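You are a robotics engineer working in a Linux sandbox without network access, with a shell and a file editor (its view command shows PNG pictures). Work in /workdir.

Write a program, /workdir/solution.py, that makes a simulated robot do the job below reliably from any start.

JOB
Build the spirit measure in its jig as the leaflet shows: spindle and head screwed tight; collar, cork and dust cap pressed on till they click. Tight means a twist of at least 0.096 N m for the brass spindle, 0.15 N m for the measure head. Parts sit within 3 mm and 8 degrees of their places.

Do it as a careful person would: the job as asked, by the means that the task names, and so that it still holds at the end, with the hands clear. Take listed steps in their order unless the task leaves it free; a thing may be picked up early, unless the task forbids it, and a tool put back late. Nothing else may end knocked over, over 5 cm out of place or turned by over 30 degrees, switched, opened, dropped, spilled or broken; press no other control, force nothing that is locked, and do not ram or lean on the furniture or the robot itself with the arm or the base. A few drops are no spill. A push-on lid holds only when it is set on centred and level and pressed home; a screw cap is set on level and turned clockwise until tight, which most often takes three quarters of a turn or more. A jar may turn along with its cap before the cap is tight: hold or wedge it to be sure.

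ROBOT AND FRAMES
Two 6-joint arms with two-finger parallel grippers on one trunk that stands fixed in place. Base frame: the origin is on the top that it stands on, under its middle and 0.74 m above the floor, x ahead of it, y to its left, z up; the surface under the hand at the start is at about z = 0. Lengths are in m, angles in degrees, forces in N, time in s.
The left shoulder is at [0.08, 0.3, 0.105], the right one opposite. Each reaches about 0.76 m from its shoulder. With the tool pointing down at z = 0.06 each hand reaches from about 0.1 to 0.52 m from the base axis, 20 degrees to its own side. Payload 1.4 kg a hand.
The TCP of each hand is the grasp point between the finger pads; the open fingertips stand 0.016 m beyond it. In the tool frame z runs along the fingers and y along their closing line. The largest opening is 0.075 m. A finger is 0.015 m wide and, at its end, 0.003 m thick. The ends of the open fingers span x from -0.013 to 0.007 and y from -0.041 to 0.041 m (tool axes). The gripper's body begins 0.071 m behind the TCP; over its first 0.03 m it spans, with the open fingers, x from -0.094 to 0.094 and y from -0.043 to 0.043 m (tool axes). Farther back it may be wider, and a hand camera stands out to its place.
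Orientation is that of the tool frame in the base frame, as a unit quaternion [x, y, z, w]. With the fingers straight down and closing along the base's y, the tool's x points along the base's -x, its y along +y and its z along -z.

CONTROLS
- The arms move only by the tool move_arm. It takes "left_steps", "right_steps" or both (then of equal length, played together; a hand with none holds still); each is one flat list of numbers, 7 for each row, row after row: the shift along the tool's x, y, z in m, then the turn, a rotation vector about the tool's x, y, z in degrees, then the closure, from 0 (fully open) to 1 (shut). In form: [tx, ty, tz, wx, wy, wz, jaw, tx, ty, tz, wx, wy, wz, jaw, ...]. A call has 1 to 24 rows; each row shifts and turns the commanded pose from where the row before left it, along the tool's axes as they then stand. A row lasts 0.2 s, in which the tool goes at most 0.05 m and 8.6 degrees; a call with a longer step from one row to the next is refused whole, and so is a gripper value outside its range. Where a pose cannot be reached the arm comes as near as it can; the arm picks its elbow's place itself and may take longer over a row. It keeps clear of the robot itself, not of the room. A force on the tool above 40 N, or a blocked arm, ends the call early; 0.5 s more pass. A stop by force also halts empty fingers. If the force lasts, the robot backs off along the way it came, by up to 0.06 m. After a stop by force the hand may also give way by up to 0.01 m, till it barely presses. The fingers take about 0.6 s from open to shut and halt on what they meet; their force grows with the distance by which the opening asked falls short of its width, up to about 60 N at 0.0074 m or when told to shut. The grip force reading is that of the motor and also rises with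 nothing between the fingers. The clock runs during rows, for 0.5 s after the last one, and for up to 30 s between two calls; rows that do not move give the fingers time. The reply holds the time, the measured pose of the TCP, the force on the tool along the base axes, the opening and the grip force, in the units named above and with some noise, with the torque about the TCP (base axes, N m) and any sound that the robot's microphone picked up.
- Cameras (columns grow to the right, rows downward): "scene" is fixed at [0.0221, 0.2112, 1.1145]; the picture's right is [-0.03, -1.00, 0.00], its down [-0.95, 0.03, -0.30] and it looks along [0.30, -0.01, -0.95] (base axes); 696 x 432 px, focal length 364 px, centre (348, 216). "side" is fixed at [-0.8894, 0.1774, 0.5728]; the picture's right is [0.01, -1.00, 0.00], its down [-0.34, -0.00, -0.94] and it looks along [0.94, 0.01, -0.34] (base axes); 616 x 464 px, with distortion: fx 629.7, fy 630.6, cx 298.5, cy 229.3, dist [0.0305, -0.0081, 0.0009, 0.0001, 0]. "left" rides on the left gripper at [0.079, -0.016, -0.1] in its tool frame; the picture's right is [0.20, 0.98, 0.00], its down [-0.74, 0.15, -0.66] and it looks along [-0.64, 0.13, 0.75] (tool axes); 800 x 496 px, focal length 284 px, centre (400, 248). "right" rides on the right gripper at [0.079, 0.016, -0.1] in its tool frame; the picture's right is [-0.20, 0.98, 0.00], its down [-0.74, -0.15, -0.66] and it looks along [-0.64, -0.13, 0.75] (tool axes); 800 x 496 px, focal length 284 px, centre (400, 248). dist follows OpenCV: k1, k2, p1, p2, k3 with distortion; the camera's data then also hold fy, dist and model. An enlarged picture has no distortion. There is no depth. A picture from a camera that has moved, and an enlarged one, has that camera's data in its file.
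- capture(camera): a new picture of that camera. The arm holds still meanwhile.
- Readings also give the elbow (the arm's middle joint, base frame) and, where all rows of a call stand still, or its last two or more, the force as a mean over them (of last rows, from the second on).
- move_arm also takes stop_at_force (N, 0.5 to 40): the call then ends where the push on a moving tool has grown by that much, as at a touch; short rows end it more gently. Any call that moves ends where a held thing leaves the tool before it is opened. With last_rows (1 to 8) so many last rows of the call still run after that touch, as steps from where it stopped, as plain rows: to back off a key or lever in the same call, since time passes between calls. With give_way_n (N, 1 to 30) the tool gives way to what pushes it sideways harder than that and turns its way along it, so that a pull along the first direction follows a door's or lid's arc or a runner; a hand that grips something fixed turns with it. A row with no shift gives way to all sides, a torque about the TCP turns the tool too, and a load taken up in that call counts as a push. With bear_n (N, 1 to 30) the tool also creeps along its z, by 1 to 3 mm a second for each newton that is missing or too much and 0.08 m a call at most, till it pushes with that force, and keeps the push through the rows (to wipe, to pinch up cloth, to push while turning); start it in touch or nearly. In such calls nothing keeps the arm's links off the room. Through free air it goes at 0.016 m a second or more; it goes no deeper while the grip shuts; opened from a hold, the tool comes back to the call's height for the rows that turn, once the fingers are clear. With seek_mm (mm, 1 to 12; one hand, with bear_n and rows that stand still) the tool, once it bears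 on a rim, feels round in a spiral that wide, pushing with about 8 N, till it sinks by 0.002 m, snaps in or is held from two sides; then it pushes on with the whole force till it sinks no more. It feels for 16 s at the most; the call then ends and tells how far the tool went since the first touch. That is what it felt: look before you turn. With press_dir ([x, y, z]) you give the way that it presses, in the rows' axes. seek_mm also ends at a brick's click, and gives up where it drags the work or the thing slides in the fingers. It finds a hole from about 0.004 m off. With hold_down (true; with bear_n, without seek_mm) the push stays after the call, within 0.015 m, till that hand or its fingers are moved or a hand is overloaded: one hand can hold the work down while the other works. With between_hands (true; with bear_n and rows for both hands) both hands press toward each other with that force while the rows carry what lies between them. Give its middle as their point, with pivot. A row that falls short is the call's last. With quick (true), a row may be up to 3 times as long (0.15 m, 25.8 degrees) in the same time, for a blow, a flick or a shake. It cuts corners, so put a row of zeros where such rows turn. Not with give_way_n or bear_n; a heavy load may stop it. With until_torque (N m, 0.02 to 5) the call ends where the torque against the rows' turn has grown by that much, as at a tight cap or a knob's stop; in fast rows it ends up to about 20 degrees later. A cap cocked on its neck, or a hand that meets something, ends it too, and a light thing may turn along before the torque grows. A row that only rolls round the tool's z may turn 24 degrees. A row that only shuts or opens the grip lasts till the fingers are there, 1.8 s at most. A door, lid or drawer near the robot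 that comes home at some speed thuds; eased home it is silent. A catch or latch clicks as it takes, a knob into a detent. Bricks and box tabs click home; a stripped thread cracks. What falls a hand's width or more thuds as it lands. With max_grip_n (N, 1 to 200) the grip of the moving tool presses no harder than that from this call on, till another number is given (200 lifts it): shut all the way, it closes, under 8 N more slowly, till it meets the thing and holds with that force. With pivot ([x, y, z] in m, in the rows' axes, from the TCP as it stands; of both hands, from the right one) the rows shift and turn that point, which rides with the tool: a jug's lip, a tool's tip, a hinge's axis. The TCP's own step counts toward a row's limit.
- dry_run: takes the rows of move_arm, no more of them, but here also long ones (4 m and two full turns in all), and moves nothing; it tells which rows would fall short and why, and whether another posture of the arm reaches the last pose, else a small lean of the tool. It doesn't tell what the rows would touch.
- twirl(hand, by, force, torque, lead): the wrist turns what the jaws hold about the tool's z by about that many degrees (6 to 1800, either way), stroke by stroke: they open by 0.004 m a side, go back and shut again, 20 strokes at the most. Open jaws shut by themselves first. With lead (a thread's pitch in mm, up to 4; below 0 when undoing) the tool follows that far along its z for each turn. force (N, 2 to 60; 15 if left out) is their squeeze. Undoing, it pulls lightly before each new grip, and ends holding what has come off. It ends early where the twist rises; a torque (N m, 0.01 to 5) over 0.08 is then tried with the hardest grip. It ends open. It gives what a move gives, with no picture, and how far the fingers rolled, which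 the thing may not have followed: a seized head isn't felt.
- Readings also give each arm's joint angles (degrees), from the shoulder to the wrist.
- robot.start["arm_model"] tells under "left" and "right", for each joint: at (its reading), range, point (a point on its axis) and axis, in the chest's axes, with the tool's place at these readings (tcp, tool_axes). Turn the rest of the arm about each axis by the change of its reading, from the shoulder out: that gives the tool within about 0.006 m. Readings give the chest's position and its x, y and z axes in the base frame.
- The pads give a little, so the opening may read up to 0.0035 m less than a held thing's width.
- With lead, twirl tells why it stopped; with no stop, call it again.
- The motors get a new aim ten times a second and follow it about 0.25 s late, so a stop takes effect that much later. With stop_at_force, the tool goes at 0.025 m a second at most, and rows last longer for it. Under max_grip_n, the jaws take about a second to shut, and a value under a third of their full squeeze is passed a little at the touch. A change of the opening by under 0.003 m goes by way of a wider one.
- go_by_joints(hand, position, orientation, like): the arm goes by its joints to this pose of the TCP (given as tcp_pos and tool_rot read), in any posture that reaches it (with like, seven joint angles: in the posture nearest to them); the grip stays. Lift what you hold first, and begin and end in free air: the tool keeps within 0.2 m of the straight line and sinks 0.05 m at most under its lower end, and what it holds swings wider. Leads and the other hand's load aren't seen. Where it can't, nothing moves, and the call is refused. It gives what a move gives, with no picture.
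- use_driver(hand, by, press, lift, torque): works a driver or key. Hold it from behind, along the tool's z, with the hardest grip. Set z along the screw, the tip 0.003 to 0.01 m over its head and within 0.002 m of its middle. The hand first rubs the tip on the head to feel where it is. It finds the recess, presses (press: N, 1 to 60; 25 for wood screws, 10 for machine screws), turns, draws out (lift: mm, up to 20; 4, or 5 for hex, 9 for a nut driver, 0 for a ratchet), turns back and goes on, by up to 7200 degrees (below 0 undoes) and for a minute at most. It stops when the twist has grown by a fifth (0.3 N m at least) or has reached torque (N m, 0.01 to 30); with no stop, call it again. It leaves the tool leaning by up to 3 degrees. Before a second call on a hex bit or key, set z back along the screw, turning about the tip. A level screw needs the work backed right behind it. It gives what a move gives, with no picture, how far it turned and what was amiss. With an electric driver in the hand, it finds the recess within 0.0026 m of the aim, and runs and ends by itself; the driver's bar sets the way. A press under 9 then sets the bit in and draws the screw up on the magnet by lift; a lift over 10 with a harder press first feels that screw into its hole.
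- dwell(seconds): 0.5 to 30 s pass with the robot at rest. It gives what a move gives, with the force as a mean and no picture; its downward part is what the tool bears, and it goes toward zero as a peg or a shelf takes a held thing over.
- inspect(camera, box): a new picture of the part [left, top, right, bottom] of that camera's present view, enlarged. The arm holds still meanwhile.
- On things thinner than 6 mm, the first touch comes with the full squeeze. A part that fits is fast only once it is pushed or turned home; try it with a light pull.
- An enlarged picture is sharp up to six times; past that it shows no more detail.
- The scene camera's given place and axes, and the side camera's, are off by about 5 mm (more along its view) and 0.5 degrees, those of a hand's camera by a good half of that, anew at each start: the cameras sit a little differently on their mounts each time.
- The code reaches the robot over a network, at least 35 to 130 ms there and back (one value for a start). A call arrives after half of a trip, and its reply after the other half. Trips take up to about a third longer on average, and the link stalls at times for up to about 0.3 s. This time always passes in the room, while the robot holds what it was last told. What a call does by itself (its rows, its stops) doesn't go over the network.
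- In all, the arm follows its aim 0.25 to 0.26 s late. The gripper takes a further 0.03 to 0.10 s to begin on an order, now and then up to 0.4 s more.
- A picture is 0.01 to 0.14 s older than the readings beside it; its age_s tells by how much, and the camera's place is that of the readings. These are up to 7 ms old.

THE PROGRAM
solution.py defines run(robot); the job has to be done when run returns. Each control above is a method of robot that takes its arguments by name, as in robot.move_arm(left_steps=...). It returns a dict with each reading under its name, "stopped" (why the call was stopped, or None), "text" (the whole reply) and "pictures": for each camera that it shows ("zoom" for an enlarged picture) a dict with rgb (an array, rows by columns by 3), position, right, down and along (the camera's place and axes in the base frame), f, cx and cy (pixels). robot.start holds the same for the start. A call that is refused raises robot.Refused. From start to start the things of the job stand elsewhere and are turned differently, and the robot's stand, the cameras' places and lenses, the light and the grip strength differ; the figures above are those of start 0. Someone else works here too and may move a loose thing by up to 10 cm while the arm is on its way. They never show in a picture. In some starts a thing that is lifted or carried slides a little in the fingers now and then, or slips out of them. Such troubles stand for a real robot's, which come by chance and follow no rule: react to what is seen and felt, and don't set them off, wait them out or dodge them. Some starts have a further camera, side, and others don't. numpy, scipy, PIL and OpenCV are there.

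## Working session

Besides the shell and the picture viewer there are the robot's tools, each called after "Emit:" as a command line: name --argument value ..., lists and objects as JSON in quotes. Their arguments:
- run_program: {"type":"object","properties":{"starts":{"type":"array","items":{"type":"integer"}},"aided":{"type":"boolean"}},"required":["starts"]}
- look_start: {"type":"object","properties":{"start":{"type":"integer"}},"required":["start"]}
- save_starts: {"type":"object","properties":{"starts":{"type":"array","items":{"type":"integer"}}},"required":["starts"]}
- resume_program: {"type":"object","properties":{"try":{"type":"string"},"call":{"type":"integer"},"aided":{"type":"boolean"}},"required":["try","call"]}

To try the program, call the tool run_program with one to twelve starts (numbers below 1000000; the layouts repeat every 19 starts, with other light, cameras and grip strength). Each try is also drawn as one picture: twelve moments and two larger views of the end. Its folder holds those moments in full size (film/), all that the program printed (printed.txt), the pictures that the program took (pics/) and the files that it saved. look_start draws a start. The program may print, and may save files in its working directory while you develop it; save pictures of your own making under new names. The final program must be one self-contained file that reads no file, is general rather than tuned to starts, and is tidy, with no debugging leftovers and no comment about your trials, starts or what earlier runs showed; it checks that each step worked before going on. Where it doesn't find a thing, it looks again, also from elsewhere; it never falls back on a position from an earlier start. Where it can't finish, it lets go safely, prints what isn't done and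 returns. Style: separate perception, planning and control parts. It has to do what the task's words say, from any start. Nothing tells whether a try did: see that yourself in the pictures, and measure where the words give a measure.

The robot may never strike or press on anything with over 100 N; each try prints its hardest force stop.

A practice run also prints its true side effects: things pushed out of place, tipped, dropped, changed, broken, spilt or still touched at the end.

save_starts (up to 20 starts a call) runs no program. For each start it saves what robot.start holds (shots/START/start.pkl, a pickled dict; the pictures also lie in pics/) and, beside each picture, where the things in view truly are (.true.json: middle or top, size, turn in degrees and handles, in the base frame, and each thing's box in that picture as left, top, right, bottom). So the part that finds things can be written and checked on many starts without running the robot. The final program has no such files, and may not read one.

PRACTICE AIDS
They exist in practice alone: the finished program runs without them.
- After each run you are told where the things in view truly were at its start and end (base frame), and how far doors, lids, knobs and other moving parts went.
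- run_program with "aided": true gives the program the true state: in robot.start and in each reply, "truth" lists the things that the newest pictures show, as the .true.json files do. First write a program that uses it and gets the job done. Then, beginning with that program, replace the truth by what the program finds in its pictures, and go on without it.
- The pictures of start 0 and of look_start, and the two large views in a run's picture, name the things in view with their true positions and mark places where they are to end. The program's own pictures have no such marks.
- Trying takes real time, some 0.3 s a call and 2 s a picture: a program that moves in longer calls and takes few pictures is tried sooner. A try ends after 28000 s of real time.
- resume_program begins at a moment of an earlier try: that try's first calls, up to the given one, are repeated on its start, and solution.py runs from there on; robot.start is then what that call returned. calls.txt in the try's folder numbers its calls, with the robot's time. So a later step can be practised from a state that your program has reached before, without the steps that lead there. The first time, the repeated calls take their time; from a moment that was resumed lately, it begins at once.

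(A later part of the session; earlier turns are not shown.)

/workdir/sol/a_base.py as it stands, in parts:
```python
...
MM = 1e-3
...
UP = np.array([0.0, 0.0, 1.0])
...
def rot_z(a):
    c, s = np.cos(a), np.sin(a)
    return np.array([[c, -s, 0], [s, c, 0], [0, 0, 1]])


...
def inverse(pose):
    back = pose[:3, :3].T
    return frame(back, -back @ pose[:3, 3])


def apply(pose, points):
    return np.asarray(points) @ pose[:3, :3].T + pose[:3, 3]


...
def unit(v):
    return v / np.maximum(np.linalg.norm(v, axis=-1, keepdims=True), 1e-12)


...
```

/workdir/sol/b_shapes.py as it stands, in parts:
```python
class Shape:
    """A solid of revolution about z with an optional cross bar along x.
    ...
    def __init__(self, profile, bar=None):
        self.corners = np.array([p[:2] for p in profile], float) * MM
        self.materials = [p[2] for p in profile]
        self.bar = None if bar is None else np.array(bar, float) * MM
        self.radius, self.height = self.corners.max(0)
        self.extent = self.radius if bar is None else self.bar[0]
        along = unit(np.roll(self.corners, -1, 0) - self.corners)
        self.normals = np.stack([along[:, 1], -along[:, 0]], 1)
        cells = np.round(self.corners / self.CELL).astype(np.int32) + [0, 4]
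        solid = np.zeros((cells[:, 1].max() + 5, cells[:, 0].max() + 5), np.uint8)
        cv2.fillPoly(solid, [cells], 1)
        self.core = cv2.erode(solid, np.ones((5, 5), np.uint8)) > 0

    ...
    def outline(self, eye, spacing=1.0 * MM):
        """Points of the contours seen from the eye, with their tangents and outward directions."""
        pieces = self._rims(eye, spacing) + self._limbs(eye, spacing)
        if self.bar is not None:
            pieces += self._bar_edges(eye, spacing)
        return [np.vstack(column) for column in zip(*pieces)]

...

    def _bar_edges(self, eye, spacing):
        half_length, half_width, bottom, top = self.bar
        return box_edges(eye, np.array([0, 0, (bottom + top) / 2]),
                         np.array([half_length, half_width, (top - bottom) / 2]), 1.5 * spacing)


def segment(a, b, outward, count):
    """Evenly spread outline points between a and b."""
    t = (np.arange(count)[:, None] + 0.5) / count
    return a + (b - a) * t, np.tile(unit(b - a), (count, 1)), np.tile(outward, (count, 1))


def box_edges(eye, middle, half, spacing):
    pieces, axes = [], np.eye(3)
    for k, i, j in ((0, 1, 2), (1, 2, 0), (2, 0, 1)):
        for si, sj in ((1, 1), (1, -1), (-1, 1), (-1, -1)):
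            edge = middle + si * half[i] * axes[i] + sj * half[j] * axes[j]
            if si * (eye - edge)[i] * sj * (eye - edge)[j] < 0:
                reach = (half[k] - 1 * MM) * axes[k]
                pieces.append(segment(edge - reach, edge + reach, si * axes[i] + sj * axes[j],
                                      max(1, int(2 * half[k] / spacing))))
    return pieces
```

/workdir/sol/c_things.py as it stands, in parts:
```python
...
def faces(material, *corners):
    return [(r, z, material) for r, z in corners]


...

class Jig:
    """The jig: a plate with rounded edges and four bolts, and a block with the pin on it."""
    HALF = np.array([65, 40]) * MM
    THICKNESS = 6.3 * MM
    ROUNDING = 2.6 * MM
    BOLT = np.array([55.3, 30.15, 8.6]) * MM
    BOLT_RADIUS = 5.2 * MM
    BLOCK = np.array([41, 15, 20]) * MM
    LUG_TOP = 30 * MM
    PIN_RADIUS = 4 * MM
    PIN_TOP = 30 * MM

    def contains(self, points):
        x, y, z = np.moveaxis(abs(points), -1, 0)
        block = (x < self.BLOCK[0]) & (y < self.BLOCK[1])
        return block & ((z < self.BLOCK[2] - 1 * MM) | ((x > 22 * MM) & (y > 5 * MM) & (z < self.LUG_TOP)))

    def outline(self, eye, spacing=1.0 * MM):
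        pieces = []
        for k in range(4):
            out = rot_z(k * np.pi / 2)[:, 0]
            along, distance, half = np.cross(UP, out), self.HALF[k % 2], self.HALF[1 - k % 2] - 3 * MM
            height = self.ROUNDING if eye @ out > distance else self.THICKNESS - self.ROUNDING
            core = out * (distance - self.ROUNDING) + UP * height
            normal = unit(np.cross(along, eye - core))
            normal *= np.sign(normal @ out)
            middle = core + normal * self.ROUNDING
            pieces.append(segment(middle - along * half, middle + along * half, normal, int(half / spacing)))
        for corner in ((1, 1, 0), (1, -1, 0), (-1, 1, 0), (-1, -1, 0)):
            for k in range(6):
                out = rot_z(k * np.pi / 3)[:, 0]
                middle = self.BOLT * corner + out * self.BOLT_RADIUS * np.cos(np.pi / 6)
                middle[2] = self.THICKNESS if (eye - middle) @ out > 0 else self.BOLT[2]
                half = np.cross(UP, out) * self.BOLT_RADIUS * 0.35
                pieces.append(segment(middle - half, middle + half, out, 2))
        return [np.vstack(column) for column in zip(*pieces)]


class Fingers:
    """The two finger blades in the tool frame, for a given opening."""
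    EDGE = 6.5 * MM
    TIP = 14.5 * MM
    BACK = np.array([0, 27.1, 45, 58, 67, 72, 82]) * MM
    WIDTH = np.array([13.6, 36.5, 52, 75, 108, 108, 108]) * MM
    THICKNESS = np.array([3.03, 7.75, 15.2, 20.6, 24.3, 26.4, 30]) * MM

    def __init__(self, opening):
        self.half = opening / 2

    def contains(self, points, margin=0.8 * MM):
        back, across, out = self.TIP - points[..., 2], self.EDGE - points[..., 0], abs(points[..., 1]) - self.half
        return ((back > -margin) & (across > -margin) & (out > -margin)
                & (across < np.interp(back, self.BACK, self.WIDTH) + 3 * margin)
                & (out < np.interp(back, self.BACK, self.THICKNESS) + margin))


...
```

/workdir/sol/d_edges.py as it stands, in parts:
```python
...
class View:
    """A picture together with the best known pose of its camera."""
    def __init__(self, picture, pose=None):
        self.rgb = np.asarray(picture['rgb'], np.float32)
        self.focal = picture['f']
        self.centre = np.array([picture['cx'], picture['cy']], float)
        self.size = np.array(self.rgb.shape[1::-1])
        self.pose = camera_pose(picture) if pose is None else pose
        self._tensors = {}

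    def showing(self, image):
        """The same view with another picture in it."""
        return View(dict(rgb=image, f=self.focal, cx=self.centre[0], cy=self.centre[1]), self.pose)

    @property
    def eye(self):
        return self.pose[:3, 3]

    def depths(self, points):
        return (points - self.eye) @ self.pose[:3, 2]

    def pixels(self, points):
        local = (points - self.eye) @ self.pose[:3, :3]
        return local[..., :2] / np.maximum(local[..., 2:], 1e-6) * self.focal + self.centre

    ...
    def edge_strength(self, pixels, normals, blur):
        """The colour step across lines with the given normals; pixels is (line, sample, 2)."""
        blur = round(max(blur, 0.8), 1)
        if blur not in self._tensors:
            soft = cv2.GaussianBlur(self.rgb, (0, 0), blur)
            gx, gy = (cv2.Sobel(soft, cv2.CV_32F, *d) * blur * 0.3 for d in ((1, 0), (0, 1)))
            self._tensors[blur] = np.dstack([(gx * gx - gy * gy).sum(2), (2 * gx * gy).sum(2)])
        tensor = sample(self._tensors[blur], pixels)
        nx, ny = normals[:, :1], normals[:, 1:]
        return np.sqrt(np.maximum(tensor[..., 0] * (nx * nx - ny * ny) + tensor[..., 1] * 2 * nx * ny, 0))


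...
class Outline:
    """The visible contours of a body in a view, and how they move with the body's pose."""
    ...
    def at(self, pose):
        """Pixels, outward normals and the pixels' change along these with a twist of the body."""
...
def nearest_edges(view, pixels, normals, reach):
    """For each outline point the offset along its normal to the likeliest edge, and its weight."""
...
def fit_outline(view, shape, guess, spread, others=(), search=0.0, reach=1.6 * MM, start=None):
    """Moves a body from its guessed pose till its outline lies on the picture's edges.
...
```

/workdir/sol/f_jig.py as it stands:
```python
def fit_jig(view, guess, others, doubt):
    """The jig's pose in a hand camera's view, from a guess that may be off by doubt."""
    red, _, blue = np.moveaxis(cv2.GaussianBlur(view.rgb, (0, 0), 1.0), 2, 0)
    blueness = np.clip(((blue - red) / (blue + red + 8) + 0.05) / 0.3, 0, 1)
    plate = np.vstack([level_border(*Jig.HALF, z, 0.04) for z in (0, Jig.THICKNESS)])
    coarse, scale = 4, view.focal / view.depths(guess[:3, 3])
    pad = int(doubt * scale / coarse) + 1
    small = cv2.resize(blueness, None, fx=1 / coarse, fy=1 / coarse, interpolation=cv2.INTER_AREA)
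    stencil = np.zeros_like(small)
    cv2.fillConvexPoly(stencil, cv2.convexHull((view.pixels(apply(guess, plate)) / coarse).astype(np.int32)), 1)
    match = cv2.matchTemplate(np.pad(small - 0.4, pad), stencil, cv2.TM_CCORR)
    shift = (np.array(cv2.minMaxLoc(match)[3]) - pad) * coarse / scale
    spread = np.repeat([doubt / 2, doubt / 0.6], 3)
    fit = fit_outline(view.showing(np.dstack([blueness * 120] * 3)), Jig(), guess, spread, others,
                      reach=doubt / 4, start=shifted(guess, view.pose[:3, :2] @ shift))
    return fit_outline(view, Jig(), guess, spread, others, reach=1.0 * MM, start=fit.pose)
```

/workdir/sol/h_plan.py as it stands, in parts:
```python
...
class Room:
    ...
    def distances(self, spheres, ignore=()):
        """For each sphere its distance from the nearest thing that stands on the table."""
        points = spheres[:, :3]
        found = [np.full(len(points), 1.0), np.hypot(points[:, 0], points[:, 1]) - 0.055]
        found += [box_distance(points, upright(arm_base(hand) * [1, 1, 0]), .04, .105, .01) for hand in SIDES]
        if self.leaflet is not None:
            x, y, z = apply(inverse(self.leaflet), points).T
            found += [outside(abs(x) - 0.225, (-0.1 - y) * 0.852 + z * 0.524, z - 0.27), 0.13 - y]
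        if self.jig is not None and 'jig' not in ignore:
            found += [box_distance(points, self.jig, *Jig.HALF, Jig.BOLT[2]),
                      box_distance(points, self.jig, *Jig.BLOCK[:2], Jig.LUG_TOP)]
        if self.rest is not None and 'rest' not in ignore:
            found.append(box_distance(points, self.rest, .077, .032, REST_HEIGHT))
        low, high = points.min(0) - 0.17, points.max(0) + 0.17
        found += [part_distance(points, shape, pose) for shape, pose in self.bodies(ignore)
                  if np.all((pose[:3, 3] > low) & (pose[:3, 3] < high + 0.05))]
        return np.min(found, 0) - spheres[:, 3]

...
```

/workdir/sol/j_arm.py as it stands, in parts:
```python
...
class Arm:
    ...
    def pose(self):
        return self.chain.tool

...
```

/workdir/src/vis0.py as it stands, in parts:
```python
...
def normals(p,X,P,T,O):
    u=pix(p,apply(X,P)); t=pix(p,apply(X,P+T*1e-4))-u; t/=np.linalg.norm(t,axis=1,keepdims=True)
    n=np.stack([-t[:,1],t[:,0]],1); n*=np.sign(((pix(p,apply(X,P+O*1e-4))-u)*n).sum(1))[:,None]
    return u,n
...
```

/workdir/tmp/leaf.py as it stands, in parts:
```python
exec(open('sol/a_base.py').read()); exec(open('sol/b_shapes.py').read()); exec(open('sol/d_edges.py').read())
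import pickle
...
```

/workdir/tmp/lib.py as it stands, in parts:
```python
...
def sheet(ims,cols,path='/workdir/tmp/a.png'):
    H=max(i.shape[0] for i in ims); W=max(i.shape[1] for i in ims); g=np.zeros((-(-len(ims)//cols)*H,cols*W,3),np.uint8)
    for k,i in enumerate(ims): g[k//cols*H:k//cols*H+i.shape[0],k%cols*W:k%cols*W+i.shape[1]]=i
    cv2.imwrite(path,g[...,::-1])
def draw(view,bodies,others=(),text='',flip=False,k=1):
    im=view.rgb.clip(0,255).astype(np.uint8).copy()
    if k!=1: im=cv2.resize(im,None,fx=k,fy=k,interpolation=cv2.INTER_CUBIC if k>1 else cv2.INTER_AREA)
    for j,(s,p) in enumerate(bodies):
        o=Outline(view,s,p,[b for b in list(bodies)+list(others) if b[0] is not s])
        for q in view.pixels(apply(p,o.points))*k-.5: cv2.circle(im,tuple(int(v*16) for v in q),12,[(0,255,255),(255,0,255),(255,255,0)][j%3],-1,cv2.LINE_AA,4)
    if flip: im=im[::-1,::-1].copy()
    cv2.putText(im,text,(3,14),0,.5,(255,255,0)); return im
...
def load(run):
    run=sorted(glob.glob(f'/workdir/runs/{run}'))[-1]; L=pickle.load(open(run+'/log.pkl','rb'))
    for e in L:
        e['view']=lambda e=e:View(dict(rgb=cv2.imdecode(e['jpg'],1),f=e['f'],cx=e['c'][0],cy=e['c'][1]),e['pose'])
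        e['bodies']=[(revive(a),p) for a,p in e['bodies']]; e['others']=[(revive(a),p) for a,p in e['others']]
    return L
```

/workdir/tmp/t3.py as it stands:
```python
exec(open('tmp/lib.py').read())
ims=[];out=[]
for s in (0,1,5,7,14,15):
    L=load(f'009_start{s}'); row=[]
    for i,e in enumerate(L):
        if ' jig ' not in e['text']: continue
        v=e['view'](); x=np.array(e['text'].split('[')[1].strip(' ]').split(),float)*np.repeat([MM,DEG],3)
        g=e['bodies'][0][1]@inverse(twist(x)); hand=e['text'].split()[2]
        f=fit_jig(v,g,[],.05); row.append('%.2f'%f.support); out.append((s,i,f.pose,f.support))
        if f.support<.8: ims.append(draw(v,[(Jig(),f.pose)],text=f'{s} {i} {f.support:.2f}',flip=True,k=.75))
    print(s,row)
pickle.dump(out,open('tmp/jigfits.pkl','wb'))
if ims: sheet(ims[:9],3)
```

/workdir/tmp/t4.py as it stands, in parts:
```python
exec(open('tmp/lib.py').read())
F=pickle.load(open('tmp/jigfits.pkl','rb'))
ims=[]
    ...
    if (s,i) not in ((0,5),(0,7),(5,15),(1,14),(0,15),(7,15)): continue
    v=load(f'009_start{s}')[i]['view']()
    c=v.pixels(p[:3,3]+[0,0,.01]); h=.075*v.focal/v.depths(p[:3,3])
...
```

View /workdir/tmp/a.png

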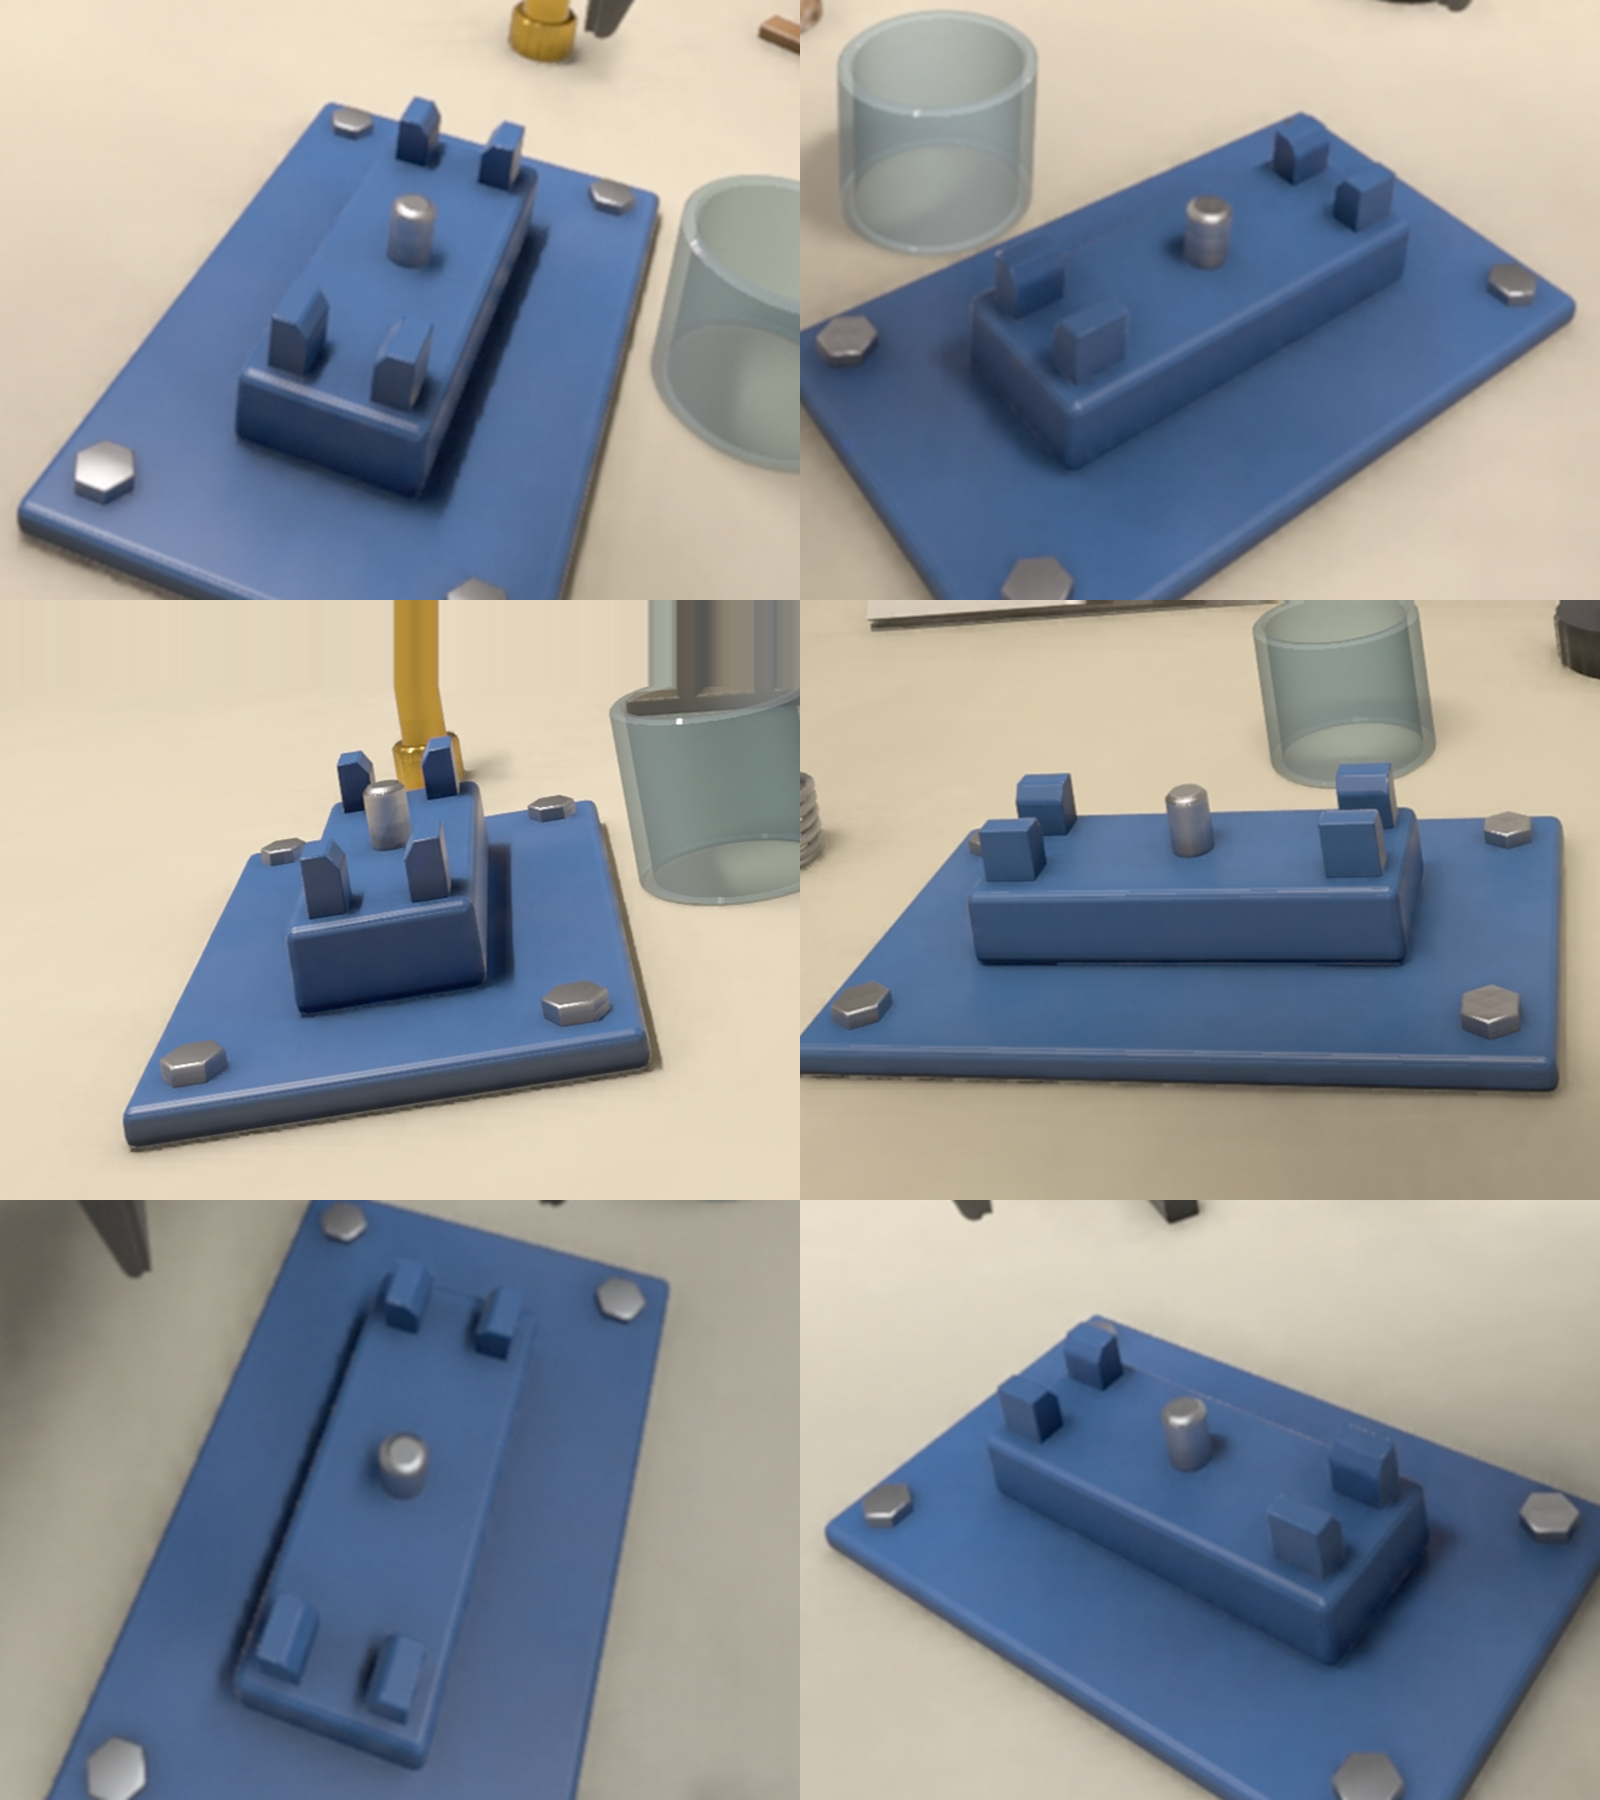

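```bash
cd /workdir && python - <<'E'
import re
s=open('sol/b_shapes.py').read()
a=s.index("    def _bar_edges"); b=s.index("def segment")
s=s[:a].rstrip()+"\n\n\n"+s[b:]
s=s.replace("            pieces += self._bar_edges(eye, spacing)\n","            pieces += self._bar_body.edges(eye, 1.5 * spacing)\n")
s=s.replace("        self.extent = self.radius if bar is None else self.bar[0]\n","""        self.extent = self.radius if bar is None else self.bar[0]
        if bar is not None:
            x, y, bottom, top = self.bar
            self._bar_body = Prism([(x, y, bottom), (-x, y, bottom), (-x, -y, bottom), (x, -y, bottom)],
                                   UP * (top - bottom))
""")
a=s.index("def box_edges")
s=s[:a]+'''class Prism:
    """A convex polygon swept along a vector, optionally standing on something at a floor height."""

    def __init__(self, polygon, sweep, floor=None):
        polygon = np.array(polygon, float)
        count, middle = len(polygon), polygon.mean(0) + sweep / 2
        following = np.roll(polygon, -1, 0)
        sides = unit(np.cross(following - polygon, sweep))
        sides *= np.sign(((polygon - middle) * sides).sum(1))[:, None]
        ends = np.tile(unit(sweep), (count, 1))
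        self.starts = np.vstack([polygon, polygon + sweep, polygon])
        self.ends = np.vstack([following, following + sweep, polygon + sweep])
        self.normals = np.stack([np.vstack([sides, sides, sides]), np.vstack([-ends, ends, np.roll(sides, 1, 0)])])
        self.floor = floor

    def edges(self, eye, spacing, creases=False):
        """The edges of its silhouette, and with creases also those between two faces in view."""
        facing = (self.normals * unit(eye - self.starts)).sum(2)
        keep = (facing.prod(0) < 0) | (creases & (facing.min(0) > 0.15))
        pieces = []
        for a, b, outward in zip(self.starts[keep], self.ends[keep], self.normals.sum(0)[keep]):
            pieces.append(segment(a + 0.12 * (b - a), b - 0.12 * (b - a), outward,
                                  max(1, int(np.linalg.norm(b - a) / spacing))))
        return pieces
'''
s=s.replace(", optionally standing on something at a floor height","").replace(", floor=None","").replace("        self.floor = floor\n","")
open('sol/b_shapes.py','w').write(s)
s=open('sol/c_things.py').read()
a=s.index("class Jig:"); b=s.index("class Fingers:")
s=s[:a]+'''class Jig:
    """The jig: a rounded plate with four bolts, and a block with four lugs and the pin on it."""
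    HALF = np.array([65, 40]) * MM
    THICKNESS = 6.0 * MM
    ROUNDING = 2.0 * MM
    BOLT = np.array([55, 30, 8.6]) * MM
    BOLT_RADIUS = 5.0 * MM
    BLOCK = np.array([42, 15, 20]) * MM
    LUG_X = np.array([28, 38]) * MM
    LUG_Y = np.array([6, 8, 11]) * MM
    LUG_Z = np.array([27.5, 30]) * MM
    PIN = np.array([4, 2.8, 30.5, 32]) * MM
    TOP = 32 * MM

    def __init__(self, near_edges=False):
        """The plate's near edges merge with its shadow, so they are left out unless asked for."""
        self.near_edges, level = near_edges, self.BLOCK[2]
        corners = [np.array([x, y, 1]) for x in (-1, 1) for y in (-1, 1)]
        hexagon = np.array([rot_z(k * np.pi / 3)[:, 0] for k in range(6)]) * self.BOLT_RADIUS
        self.bolts = [Prism(hexagon + self.BOLT * c, UP * (self.THICKNESS - self.BOLT[2])) for c in corners]
        (inner, bevel, outer), (shoulder, top) = self.LUG_Y, self.LUG_Z
        section = np.array([(self.LUG_X[0], y, z) for y, z in (
            (inner, level), (outer, level), (outer, top), (bevel, top), (inner, shoulder))])
        self.lugs = [Prism(section * c, c * [np.ptp(self.LUG_X), 0, 0]) for c in corners]
        radius, tip, shoulder, top = self.PIN / MM
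        self.pin = Shape(faces('steel', (0, level / MM), (radius, level / MM), (radius, shoulder), (tip, top), (0, top)))

    def contains(self, points):
        x, y, z = np.moveaxis(points, -1, 0)
        x, y, margin = abs(x), abs(y), 0.3 * MM
        block = (x < self.BLOCK[0]) & (y < self.BLOCK[1]) & (z < self.BLOCK[2] - margin)
        lug = ((x > self.LUG_X[0] + margin) & (x < self.LUG_X[1] - margin) & (y < self.LUG_Y[2] - margin)
               & (z < self.LUG_Z[1] - margin) & (y - margin > np.interp(z, self.LUG_Z, self.LUG_Y[:2])))
        return block | lug | self.pin.contains(points)

    def outline(self, eye, spacing=1.0 * MM):
        pieces = [self.pin.outline(eye, 0.6 * spacing)]
        for k in range(4):
            out = rot_z(k * np.pi / 2)[:, 0]
            along, distance, half = np.cross(UP, out), self.HALF[k % 2], self.HALF[1 - k % 2] - 3 * MM
            near = eye @ out > distance
            core = out * (distance - self.ROUNDING) + UP * (self.ROUNDING if near else self.THICKNESS - self.ROUNDING)
            normal = unit(np.cross(along, eye - core))
            normal *= np.sign(normal @ out)
            middle = core + normal * self.ROUNDING
            if self.near_edges or not near:
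                pieces.append(segment(middle - along * half, middle + along * half, normal, int(half / spacing)))
        for bolt in self.bolts:
            pieces += bolt.edges(eye, 1.5 * spacing)
        for lug in self.lugs:
            pieces += lug.edges(eye, 2.0 * spacing, creases=True)
        return [np.vstack(column) for column in zip(*pieces)]


'''+s[b:]
open('sol/c_things.py','w').write(s)
s=open('sol/h_plan.py').read().replace('Jig.LUG_TOP','Jig.TOP'); open('sol/h_plan.py','w').write(s)
s=open('sol/f_jig.py').read()
s=s.replace("[blueness * 120] * 3)), Jig(), guess","[blueness * 120] * 3)), Jig(near_edges=True), guess").replace("reach=1.0 * MM, start=fit.pose","reach=2.0 * MM, start=fit.pose")
open('sol/f_jig.py','w').write(s)
E
cat > tmp/jigdims.py <<'E'
exec(open('tmp/lib.py').read())
F=pickle.load(open('tmp/jigfits.pkl','rb')); Ls={}
obs=[]
for s,i,p,sup in F:
    L=Ls.setdefault(s,load(f'009_start{s}')); obs.append([L[i]['view'](),p,s,i])
keys=[('THICKNESS',None),('ROUNDING',None),('BOLT',0),('BOLT',1),('BOLT',2),('BOLT_RADIUS',None),('BLOCK',2),('LUG_X',0),('LUG_X',1),('LUG_Y',0),('LUG_Y',1),('LUG_Y',2),('LUG_Z',0),('LUG_Z',1),('PIN',0),('PIN',1),('PIN',2),('PIN',3),('HALF',1)]
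def add(k,d):
    if k[1] is None: setattr(Jig,k[0],getattr(Jig,k[0])+d)
    else: getattr(Jig,k[0])[k[1]]+=d
sp=np.repeat([.02,.1],3)
for it in range(6):
    J=Jig(); rows=[]; rhs=[]; H=np.zeros((len(keys),)*2); g=np.zeros(len(keys)); sups=[]
    Js=[]
    for k in keys: add(k,.1*MM); Js.append(Jig()); Js[-1].__dict__.update({n:np.copy(getattr(Jig,n)) for n in set(k[0] for k in keys)}); add(k,-.1*MM)
    for o in obs:
        v=o[0]; f=fit_outline(v,J,o[1],sp,reach=(2 if it<3 else 1)*MM); o[1]=pose=f.pose; sups.append(f.support)
        ol=Outline(v,J,pose,()); px,nm,sl=ol.at(pose); sc=v.focal/v.depths(pose[:3,3])*MM
        off,w=nearest_edges(v,px,nm,max(2,sc*(1.5 if it<3 else .6))); w=w/(1+(off/(sc*(.8 if it<3 else .3)))**2)
        Jd=[]; eye=apply(inverse(pose),v.eye)
        for J2 in Js:
            P2,T2,_=J2.outline(eye); D=np.linalg.norm(ol.points[:,None]-P2,axis=2)+.002*(1-abs(ol.tangents@T2.T)); m=D.argmin(1)
            dd=((v.pixels(apply(pose,P2[m]))-px)*nm).sum(1)/.1; Jd.append(np.where((D.min(1)<1.2*MM)&(abs(dd)<3*sc),dd,0))
        A=np.c_[sl,np.array(Jd).T]; N=A.T@(A*w[:,None]); b=A.T@(w*off); I=np.linalg.inv(N[:6,:6])
        H+=N[6:,6:]-N[6:,:6]@I@N[:6,6:]; g+=b[6:]-N[6:,:6]@I@b[:6]
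    x=np.linalg.solve(H+20*np.eye(len(keys)),g)
    for k,d in zip(keys,x): add(k,d*MM*1.3)
    print(it,np.mean(sups).round(3),{n:getattr(Jig,n)/MM for n in dict.fromkeys(k[0] for k in keys)})
print(np.array(sups))
ims=[]
for v,p,s,i in obs:
    if (s,i) not in ((0,5),(0,7),(0,15),(1,14)): continue
    ims.append(draw(v,[(Jig(),p)],k=2,flip=True)[100:900,300:1300])
sheet(ims,2)
pickle.dump([(s,i,p,0) for v,p,s,i in obs],open('tmp/jigfits2.pkl','wb'))
E
time python tmp/jigdims.py
```

```text
0 0.525 {'THICKNESS': np.float64(6.216500446104579), 'ROUNDING': np.float64(1.902125624415974), 'BOLT': array([54.96, 29.99,  9.42]), 'BOLT_RADIUS': np.float64(4.974548090017518), 'BLOCK': array([42.  , 15.  , 20.34]), 'LUG_X': array([27.17, 37.18]), 'LUG_Y': array([ 5.62,  7.27, 11.71]), 'LUG_Z': array([27.48, 30.25]), 'PIN': array([ 3.92,  2.86, 30.29, 31.24]), 'HALF': array([65.  , 39.99])}
1 0.682 {'THICKNESS': np.float64(6.109503289588519), 'ROUNDING': np.float64(1.9366993759826228), 'BOLT': array([54.91, 30.04,  9.42]), 'BOLT_RADIUS': np.float64(4.95935580459875), 'BLOCK': array([42.  , 15.  , 20.39]), 'LUG_X': array([27.09, 36.79]), 'LUG_Y': array([ 5.58,  7.32, 11.81]), 'LUG_Z': array([27.51, 30.11]), 'PIN': array([ 3.94,  2.87, 30.18, 31.32]), 'HALF': array([65.  , 40.08])}
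2 0.705 {'THICKNESS': np.float64(6.1068174086267275), 'ROUNDING': np.float64(2.006035048504395), 'BOLT': array([54.92, 30.03,  9.4 ]), 'BOLT_RADIUS': np.float64(4.9700818617054585), 'BLOCK': array([42.  , 15.  , 20.39]), 'LUG_X': array([27.07, 36.79]), 'LUG_Y': array([ 5.57,  7.29, 11.8 ]), 'LUG_Z': array([27.49, 30.09]), 'PIN': array([ 3.95,  2.9 , 30.08, 31.27]), 'HALF': array([65.  , 40.08])}
3 0.705 {'THICKNESS': np.float64(6.115926483060082), 'ROUNDING': np.float64(2.0334727097861056), 'BOLT': array([54.92, 30.05,  9.3 ]), 'BOLT_RADIUS': np.float64(5.016878997612512), 'BLOCK': array([42. , 15. , 20.4]), 'LUG_X': array([27.1 , 36.79]), 'LUG_Y': array([ 5.58,  7.28, 11.81]), 'LUG_Z': array([27.52, 30.05]), 'PIN': array([ 3.98,  2.93, 30.13, 31.26]), 'HALF': array([65. , 40.1])}
4 0.706 {'THICKNESS': np.float64(6.115646595178264), 'ROUNDING': np.float64(2.0886659147330553), 'BOLT': array([54.91, 30.05,  9.25]), 'BOLT_RADIUS': np.float64(5.047327662801395), 'BLOCK': array([42.  , 15.  , 20.38]), 'LUG_X': array([27.09, 36.79]), 'LUG_Y': array([ 5.58,  7.28, 11.81]), 'LUG_Z': array([27.54, 30.03]), 'PIN': array([ 3.97,  2.95, 30.16, 31.23]), 'HALF': array([65.  , 40.12])}
5 0.706 {'THICKNESS': np.float64(6.121149493267044), 'ROUNDING': np.float64(2.1452801822619225), 'BOLT': array([54.9 , 30.05,  9.22]), 'BOLT_RADIUS': np.float64(5.072151198221448), 'BLOCK': array([42.  , 15.  , 20.37]), 'LUG_X': array([27.09, 36.78]), 'LUG_Y': array([ 5.58,  7.27, 11.81]), 'LUG_Z': array([27.54, 30.02]), 'PIN': array([ 3.97,  2.97, 30.17, 31.21]), 'HALF': array([65.  , 40.14])}
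[0.68 0.71 0.81 0.62 0.75 0.73 0.71 0.71 0.72 0.75 0.7  0.71 0.69 0.72 0.62 0.69 0.78 0.73 0.7  0.74 0.63 0.61 0.67 0.57 0.73 0.74 0.75 0.74 0.71 0.6  0.66 0.81 0.68 0.68 0.69 0.75 0.67 0.72 0.73
 0.75 0.81]
real	0m42.400s
user	0m46.200s
sys	0m0.558s
```

View /workdir/tmp/a.png

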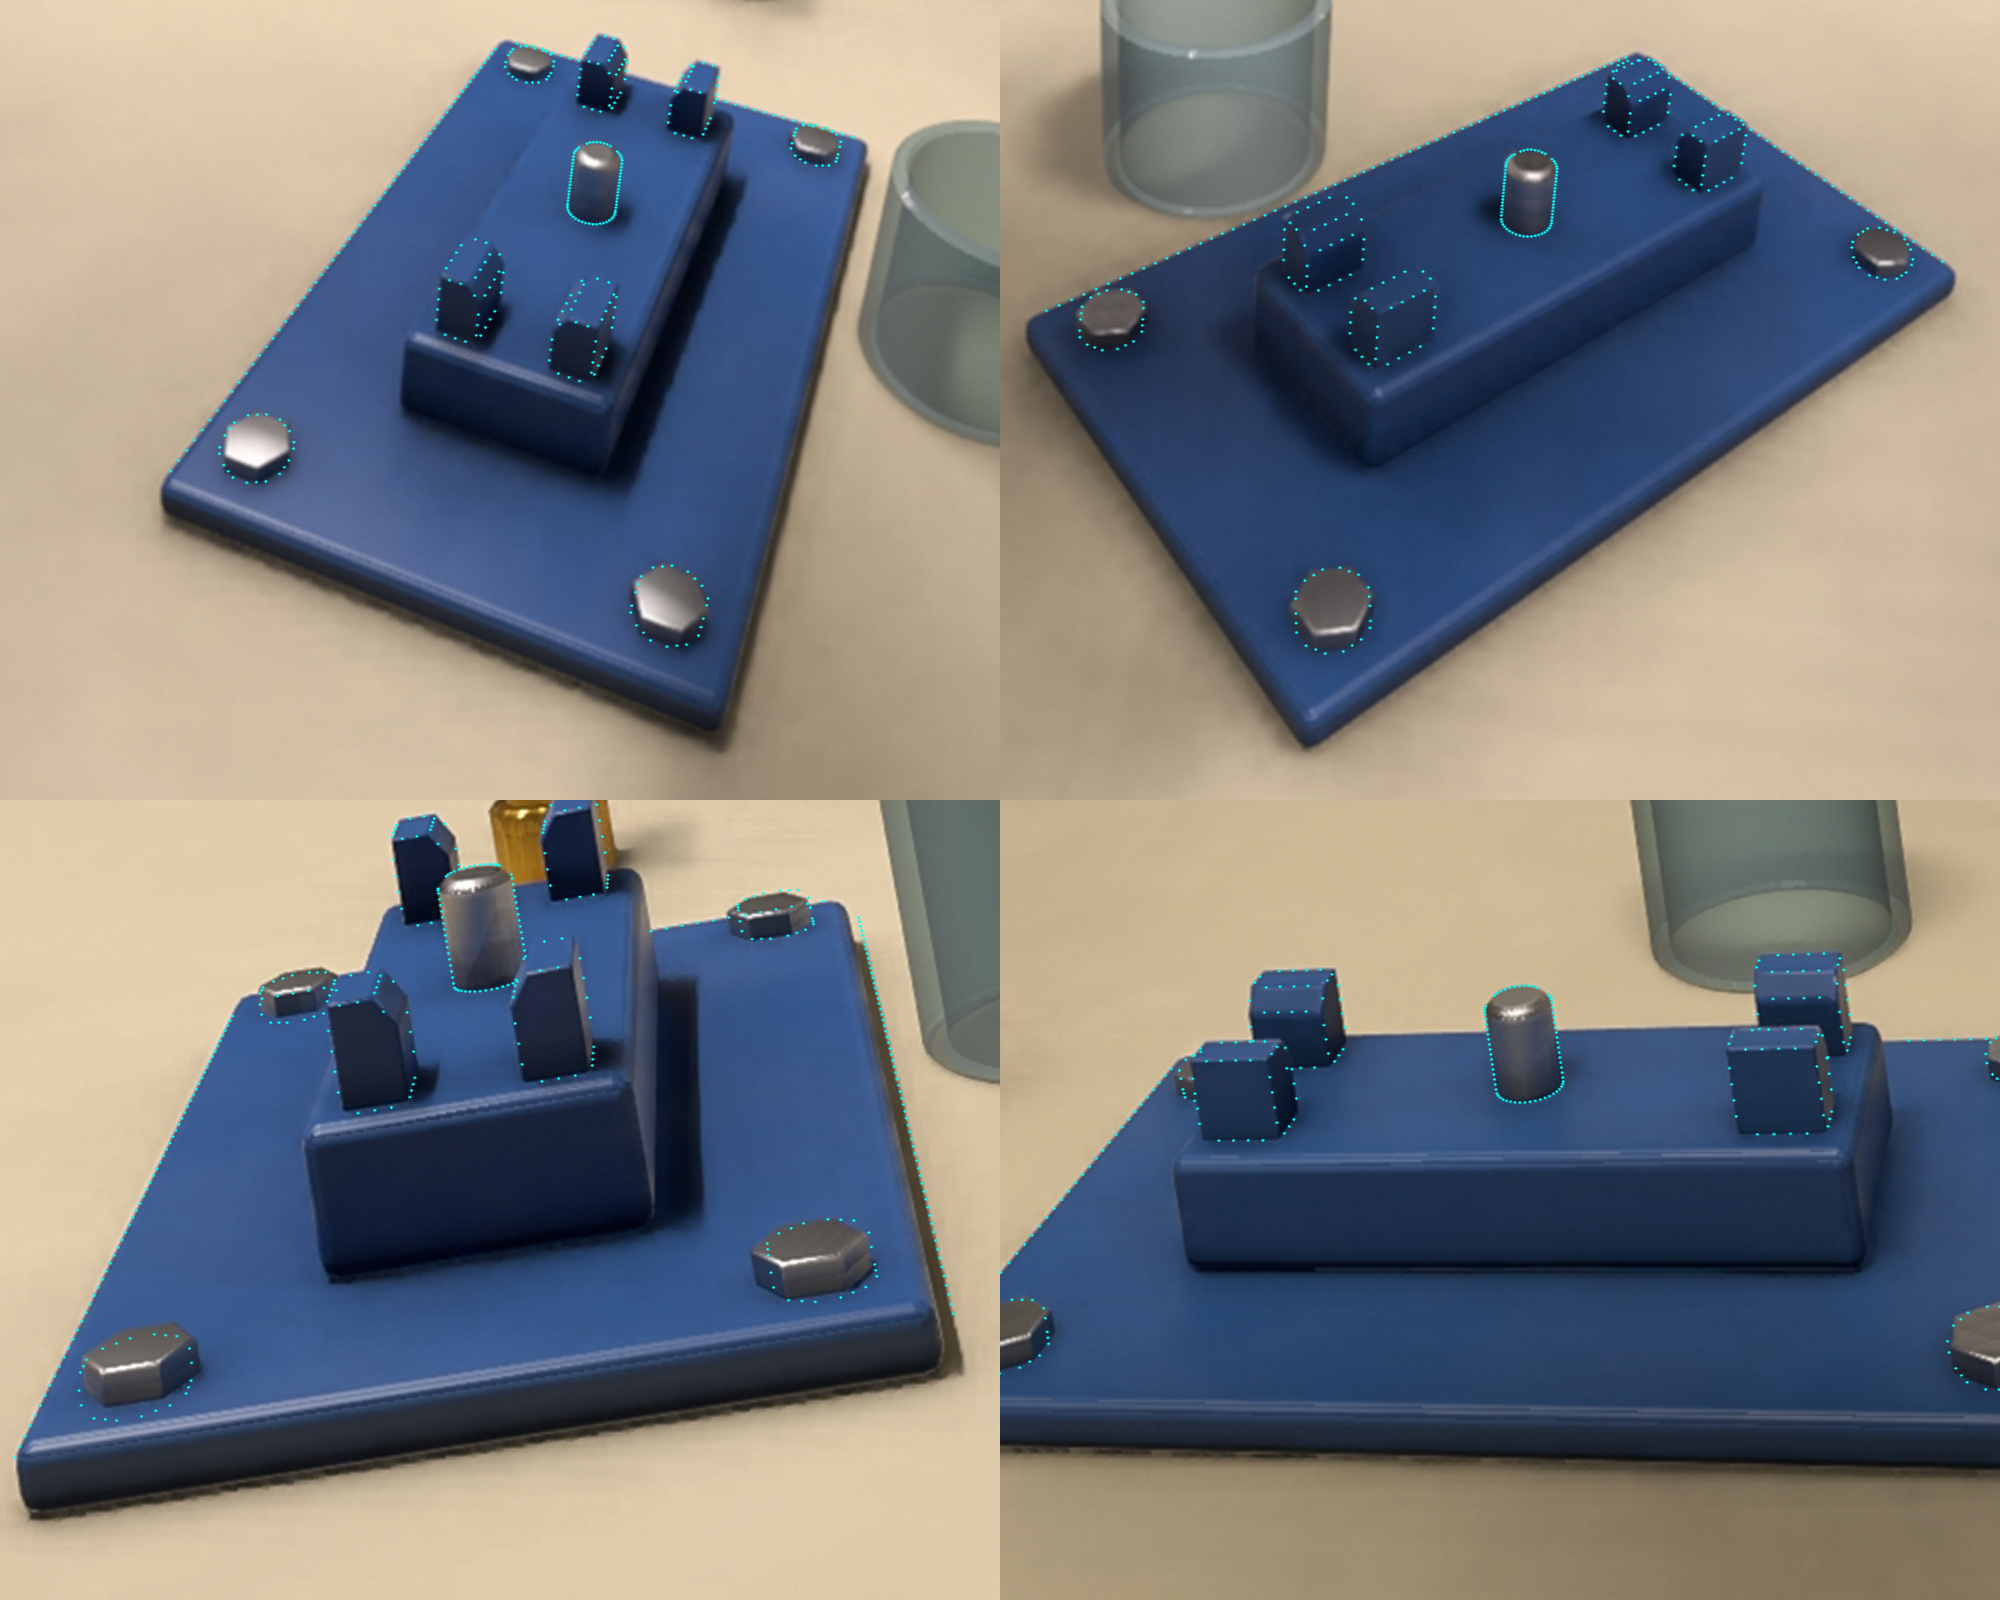

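```bash
cd /workdir && python - <<'E'
s=open('sol/d_edges.py').read()
s=s.replace('''        self._tensors = {}

    def showing(self, image):
        """The same view with another picture in it."""
        return View(dict(rgb=image, f=self.focal, cx=self.centre[0], cy=self.centre[1]), self.pose)
''','''        self._tensors, self._gate = {}, 1.0

    def showing(self, image):
        """The same view with another picture in it."""
        return View(dict(rgb=image, f=self.focal, cx=self.centre[0], cy=self.centre[1]), self.pose)

    def gated(self, mask):
        """The same view with only those edges that lie in the mask."""
        view = self.showing(self.rgb)
        view._gate = mask.astype(np.float32)[..., None]
        return view
''')
s=s.replace("(2 * gx * gy).sum(2)])\n","(2 * gx * gy).sum(2)]) * self._gate\n")
open('sol/d_edges.py','w').write(s)
s=open('sol/f_jig.py').read()
s=s.replace("    return fit_outline(view, Jig(), guess, spread, others, reach=2.0 * MM, start=fit.pose)","""    beside_blue = view.gated(cv2.dilate(blueness, np.ones((5, 5))) > 0.6)
    return fit_outline(beside_blue, Jig(), guess, spread, others, reach=2.0 * MM, start=fit.pose)""")
open('sol/f_jig.py','w').write(s)
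s=open('sol/c_things.py').read()
for a,b in (("THICKNESS = 6.0 * MM","THICKNESS = 6.1 * MM"),("ROUNDING = 2.0","ROUNDING = 2.1"),("[55, 30, 8.6]","[54.9, 30, 9.2]"),("BOLT_RADIUS = 5.0 ","BOLT_RADIUS = 5.05 "),("[42, 15, 20]","[42, 15, 20.3]"),("[28, 38]","[27.1, 36.8]"),("[6, 8, 11]","[5.6, 7.3, 11.8]"),("[4, 2.8, 30.5, 32]","[4, 3, 30.1, 31.2]"),("TOP = 32","TOP = 31")): s=s.replace(a,b)
open('sol/c_things.py','w').write(s)
s=open('tmp/jigdims.py').read()
s=s.replace("obs.append([L[i]['view'](),p,s,i])","""v=L[i]['view'](); p=fit_jig(v,p,[],.03).pose
    red,_,blue=np.moveaxis(cv2.GaussianBlur(v.rgb,(0,0),1.0),2,0); bl=np.clip(((blue-red)/(blue+red+8)+0.05)/0.3,0,1)
    obs.append([v.gated(cv2.dilate(bl,np.ones((5,5)))>.6),p,s,i])""").replace("range(6)","range(2,6)")
open('tmp/jigdims.py','w').write(s)
E
time python tmp/jigdims.py; sed -i 's/f.support<.8/f.support<.62/' tmp/t3.py; time python tmp/t3.py
```

```text
2 0.668 {'THICKNESS': np.float64(6.021860773634115), 'ROUNDING': np.float64(1.9825010681877795), 'BOLT': array([55.03, 30.04,  9.33]), 'BOLT_RADIUS': np.float64(5.030162934539506), 'BLOCK': array([42.  , 15.  , 20.32]), 'LUG_X': array([27.12, 36.81]), 'LUG_Y': array([ 5.61,  7.29, 11.81]), 'LUG_Z': array([27.44, 30.06]), 'PIN': array([ 3.94,  2.8 , 30.1 , 31.31]), 'HALF': array([65.  , 40.08])}
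3 0.669 {'THICKNESS': np.float64(5.997391900790065), 'ROUNDING': np.float64(1.8749323964692368), 'BOLT': array([55.07, 30.07,  9.22]), 'BOLT_RADIUS': np.float64(5.066644768349702), 'BLOCK': array([42.  , 15.  , 20.31]), 'LUG_X': array([27.14, 36.83]), 'LUG_Y': array([ 5.61,  7.28, 11.84]), 'LUG_Z': array([27.46, 30.  ]), 'PIN': array([ 3.99,  2.85, 30.1 , 31.27]), 'HALF': array([65.  , 40.07])}
4 0.668 {'THICKNESS': np.float64(5.966838477648242), 'ROUNDING': np.float64(1.8403445759204378), 'BOLT': array([55.09, 30.08,  9.14]), 'BOLT_RADIUS': np.float64(5.091188590790083), 'BLOCK': array([42.  , 15.  , 20.28]), 'LUG_X': array([27.15, 36.85]), 'LUG_Y': array([ 5.61,  7.28, 11.85]), 'LUG_Z': array([27.45, 29.97]), 'PIN': array([ 3.99,  2.81, 30.11, 31.27]), 'HALF': array([65.  , 40.07])}
5 0.669 {'THICKNESS': np.float64(5.948586639359029), 'ROUNDING': np.float64(1.8275695255639484), 'BOLT': array([55.11, 30.09,  9.09]), 'BOLT_RADIUS': np.float64(5.109095344007239), 'BLOCK': array([42.  , 15.  , 20.26]), 'LUG_X': array([27.16, 36.86]), 'LUG_Y': array([ 5.61,  7.29, 11.86]), 'LUG_Z': array([27.44, 29.95]), 'PIN': array([ 3.99,  2.79, 30.09, 31.27]), 'HALF': array([65.  , 40.07])}
[0.66 0.66 0.64 0.61 0.75 0.68 0.68 0.68 0.7  0.67 0.66 0.68 0.69 0.6  0.63 0.64 0.75 0.71 0.66 0.68 0.62 0.59 0.66 0.57 0.69 0.71 0.67 0.66 0.68 0.6  0.66 0.65 0.64 0.69 0.65 0.69 0.63 0.73 0.74
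 0.73 0.72]
0 ['0.66', '0.67', '0.66', '0.61', '0.74', '0.66', '0.66', '0.68']
1 ['0.69', '0.67', '0.66', '0.68', '0.68', '0.60', '0.63', '0.64']
5 ['0.23', '0.70', '0.66', '0.69', '0.62', '0.59', '0.67', '0.57']
7 ['0.69', '0.70', '0.67', '0.66', '0.67', '0.61', '0.66', '0.68', '0.64']
14 ['0.68', '0.64']
15 ['0.69', '0.64', '0.70', '0.74', '0.73', '0.72']
real	0m34.251s
user	0m36.562s
sys	0m1.003s

real	0m7.570s
user	0m7.147s
sys	0m0.545s
```

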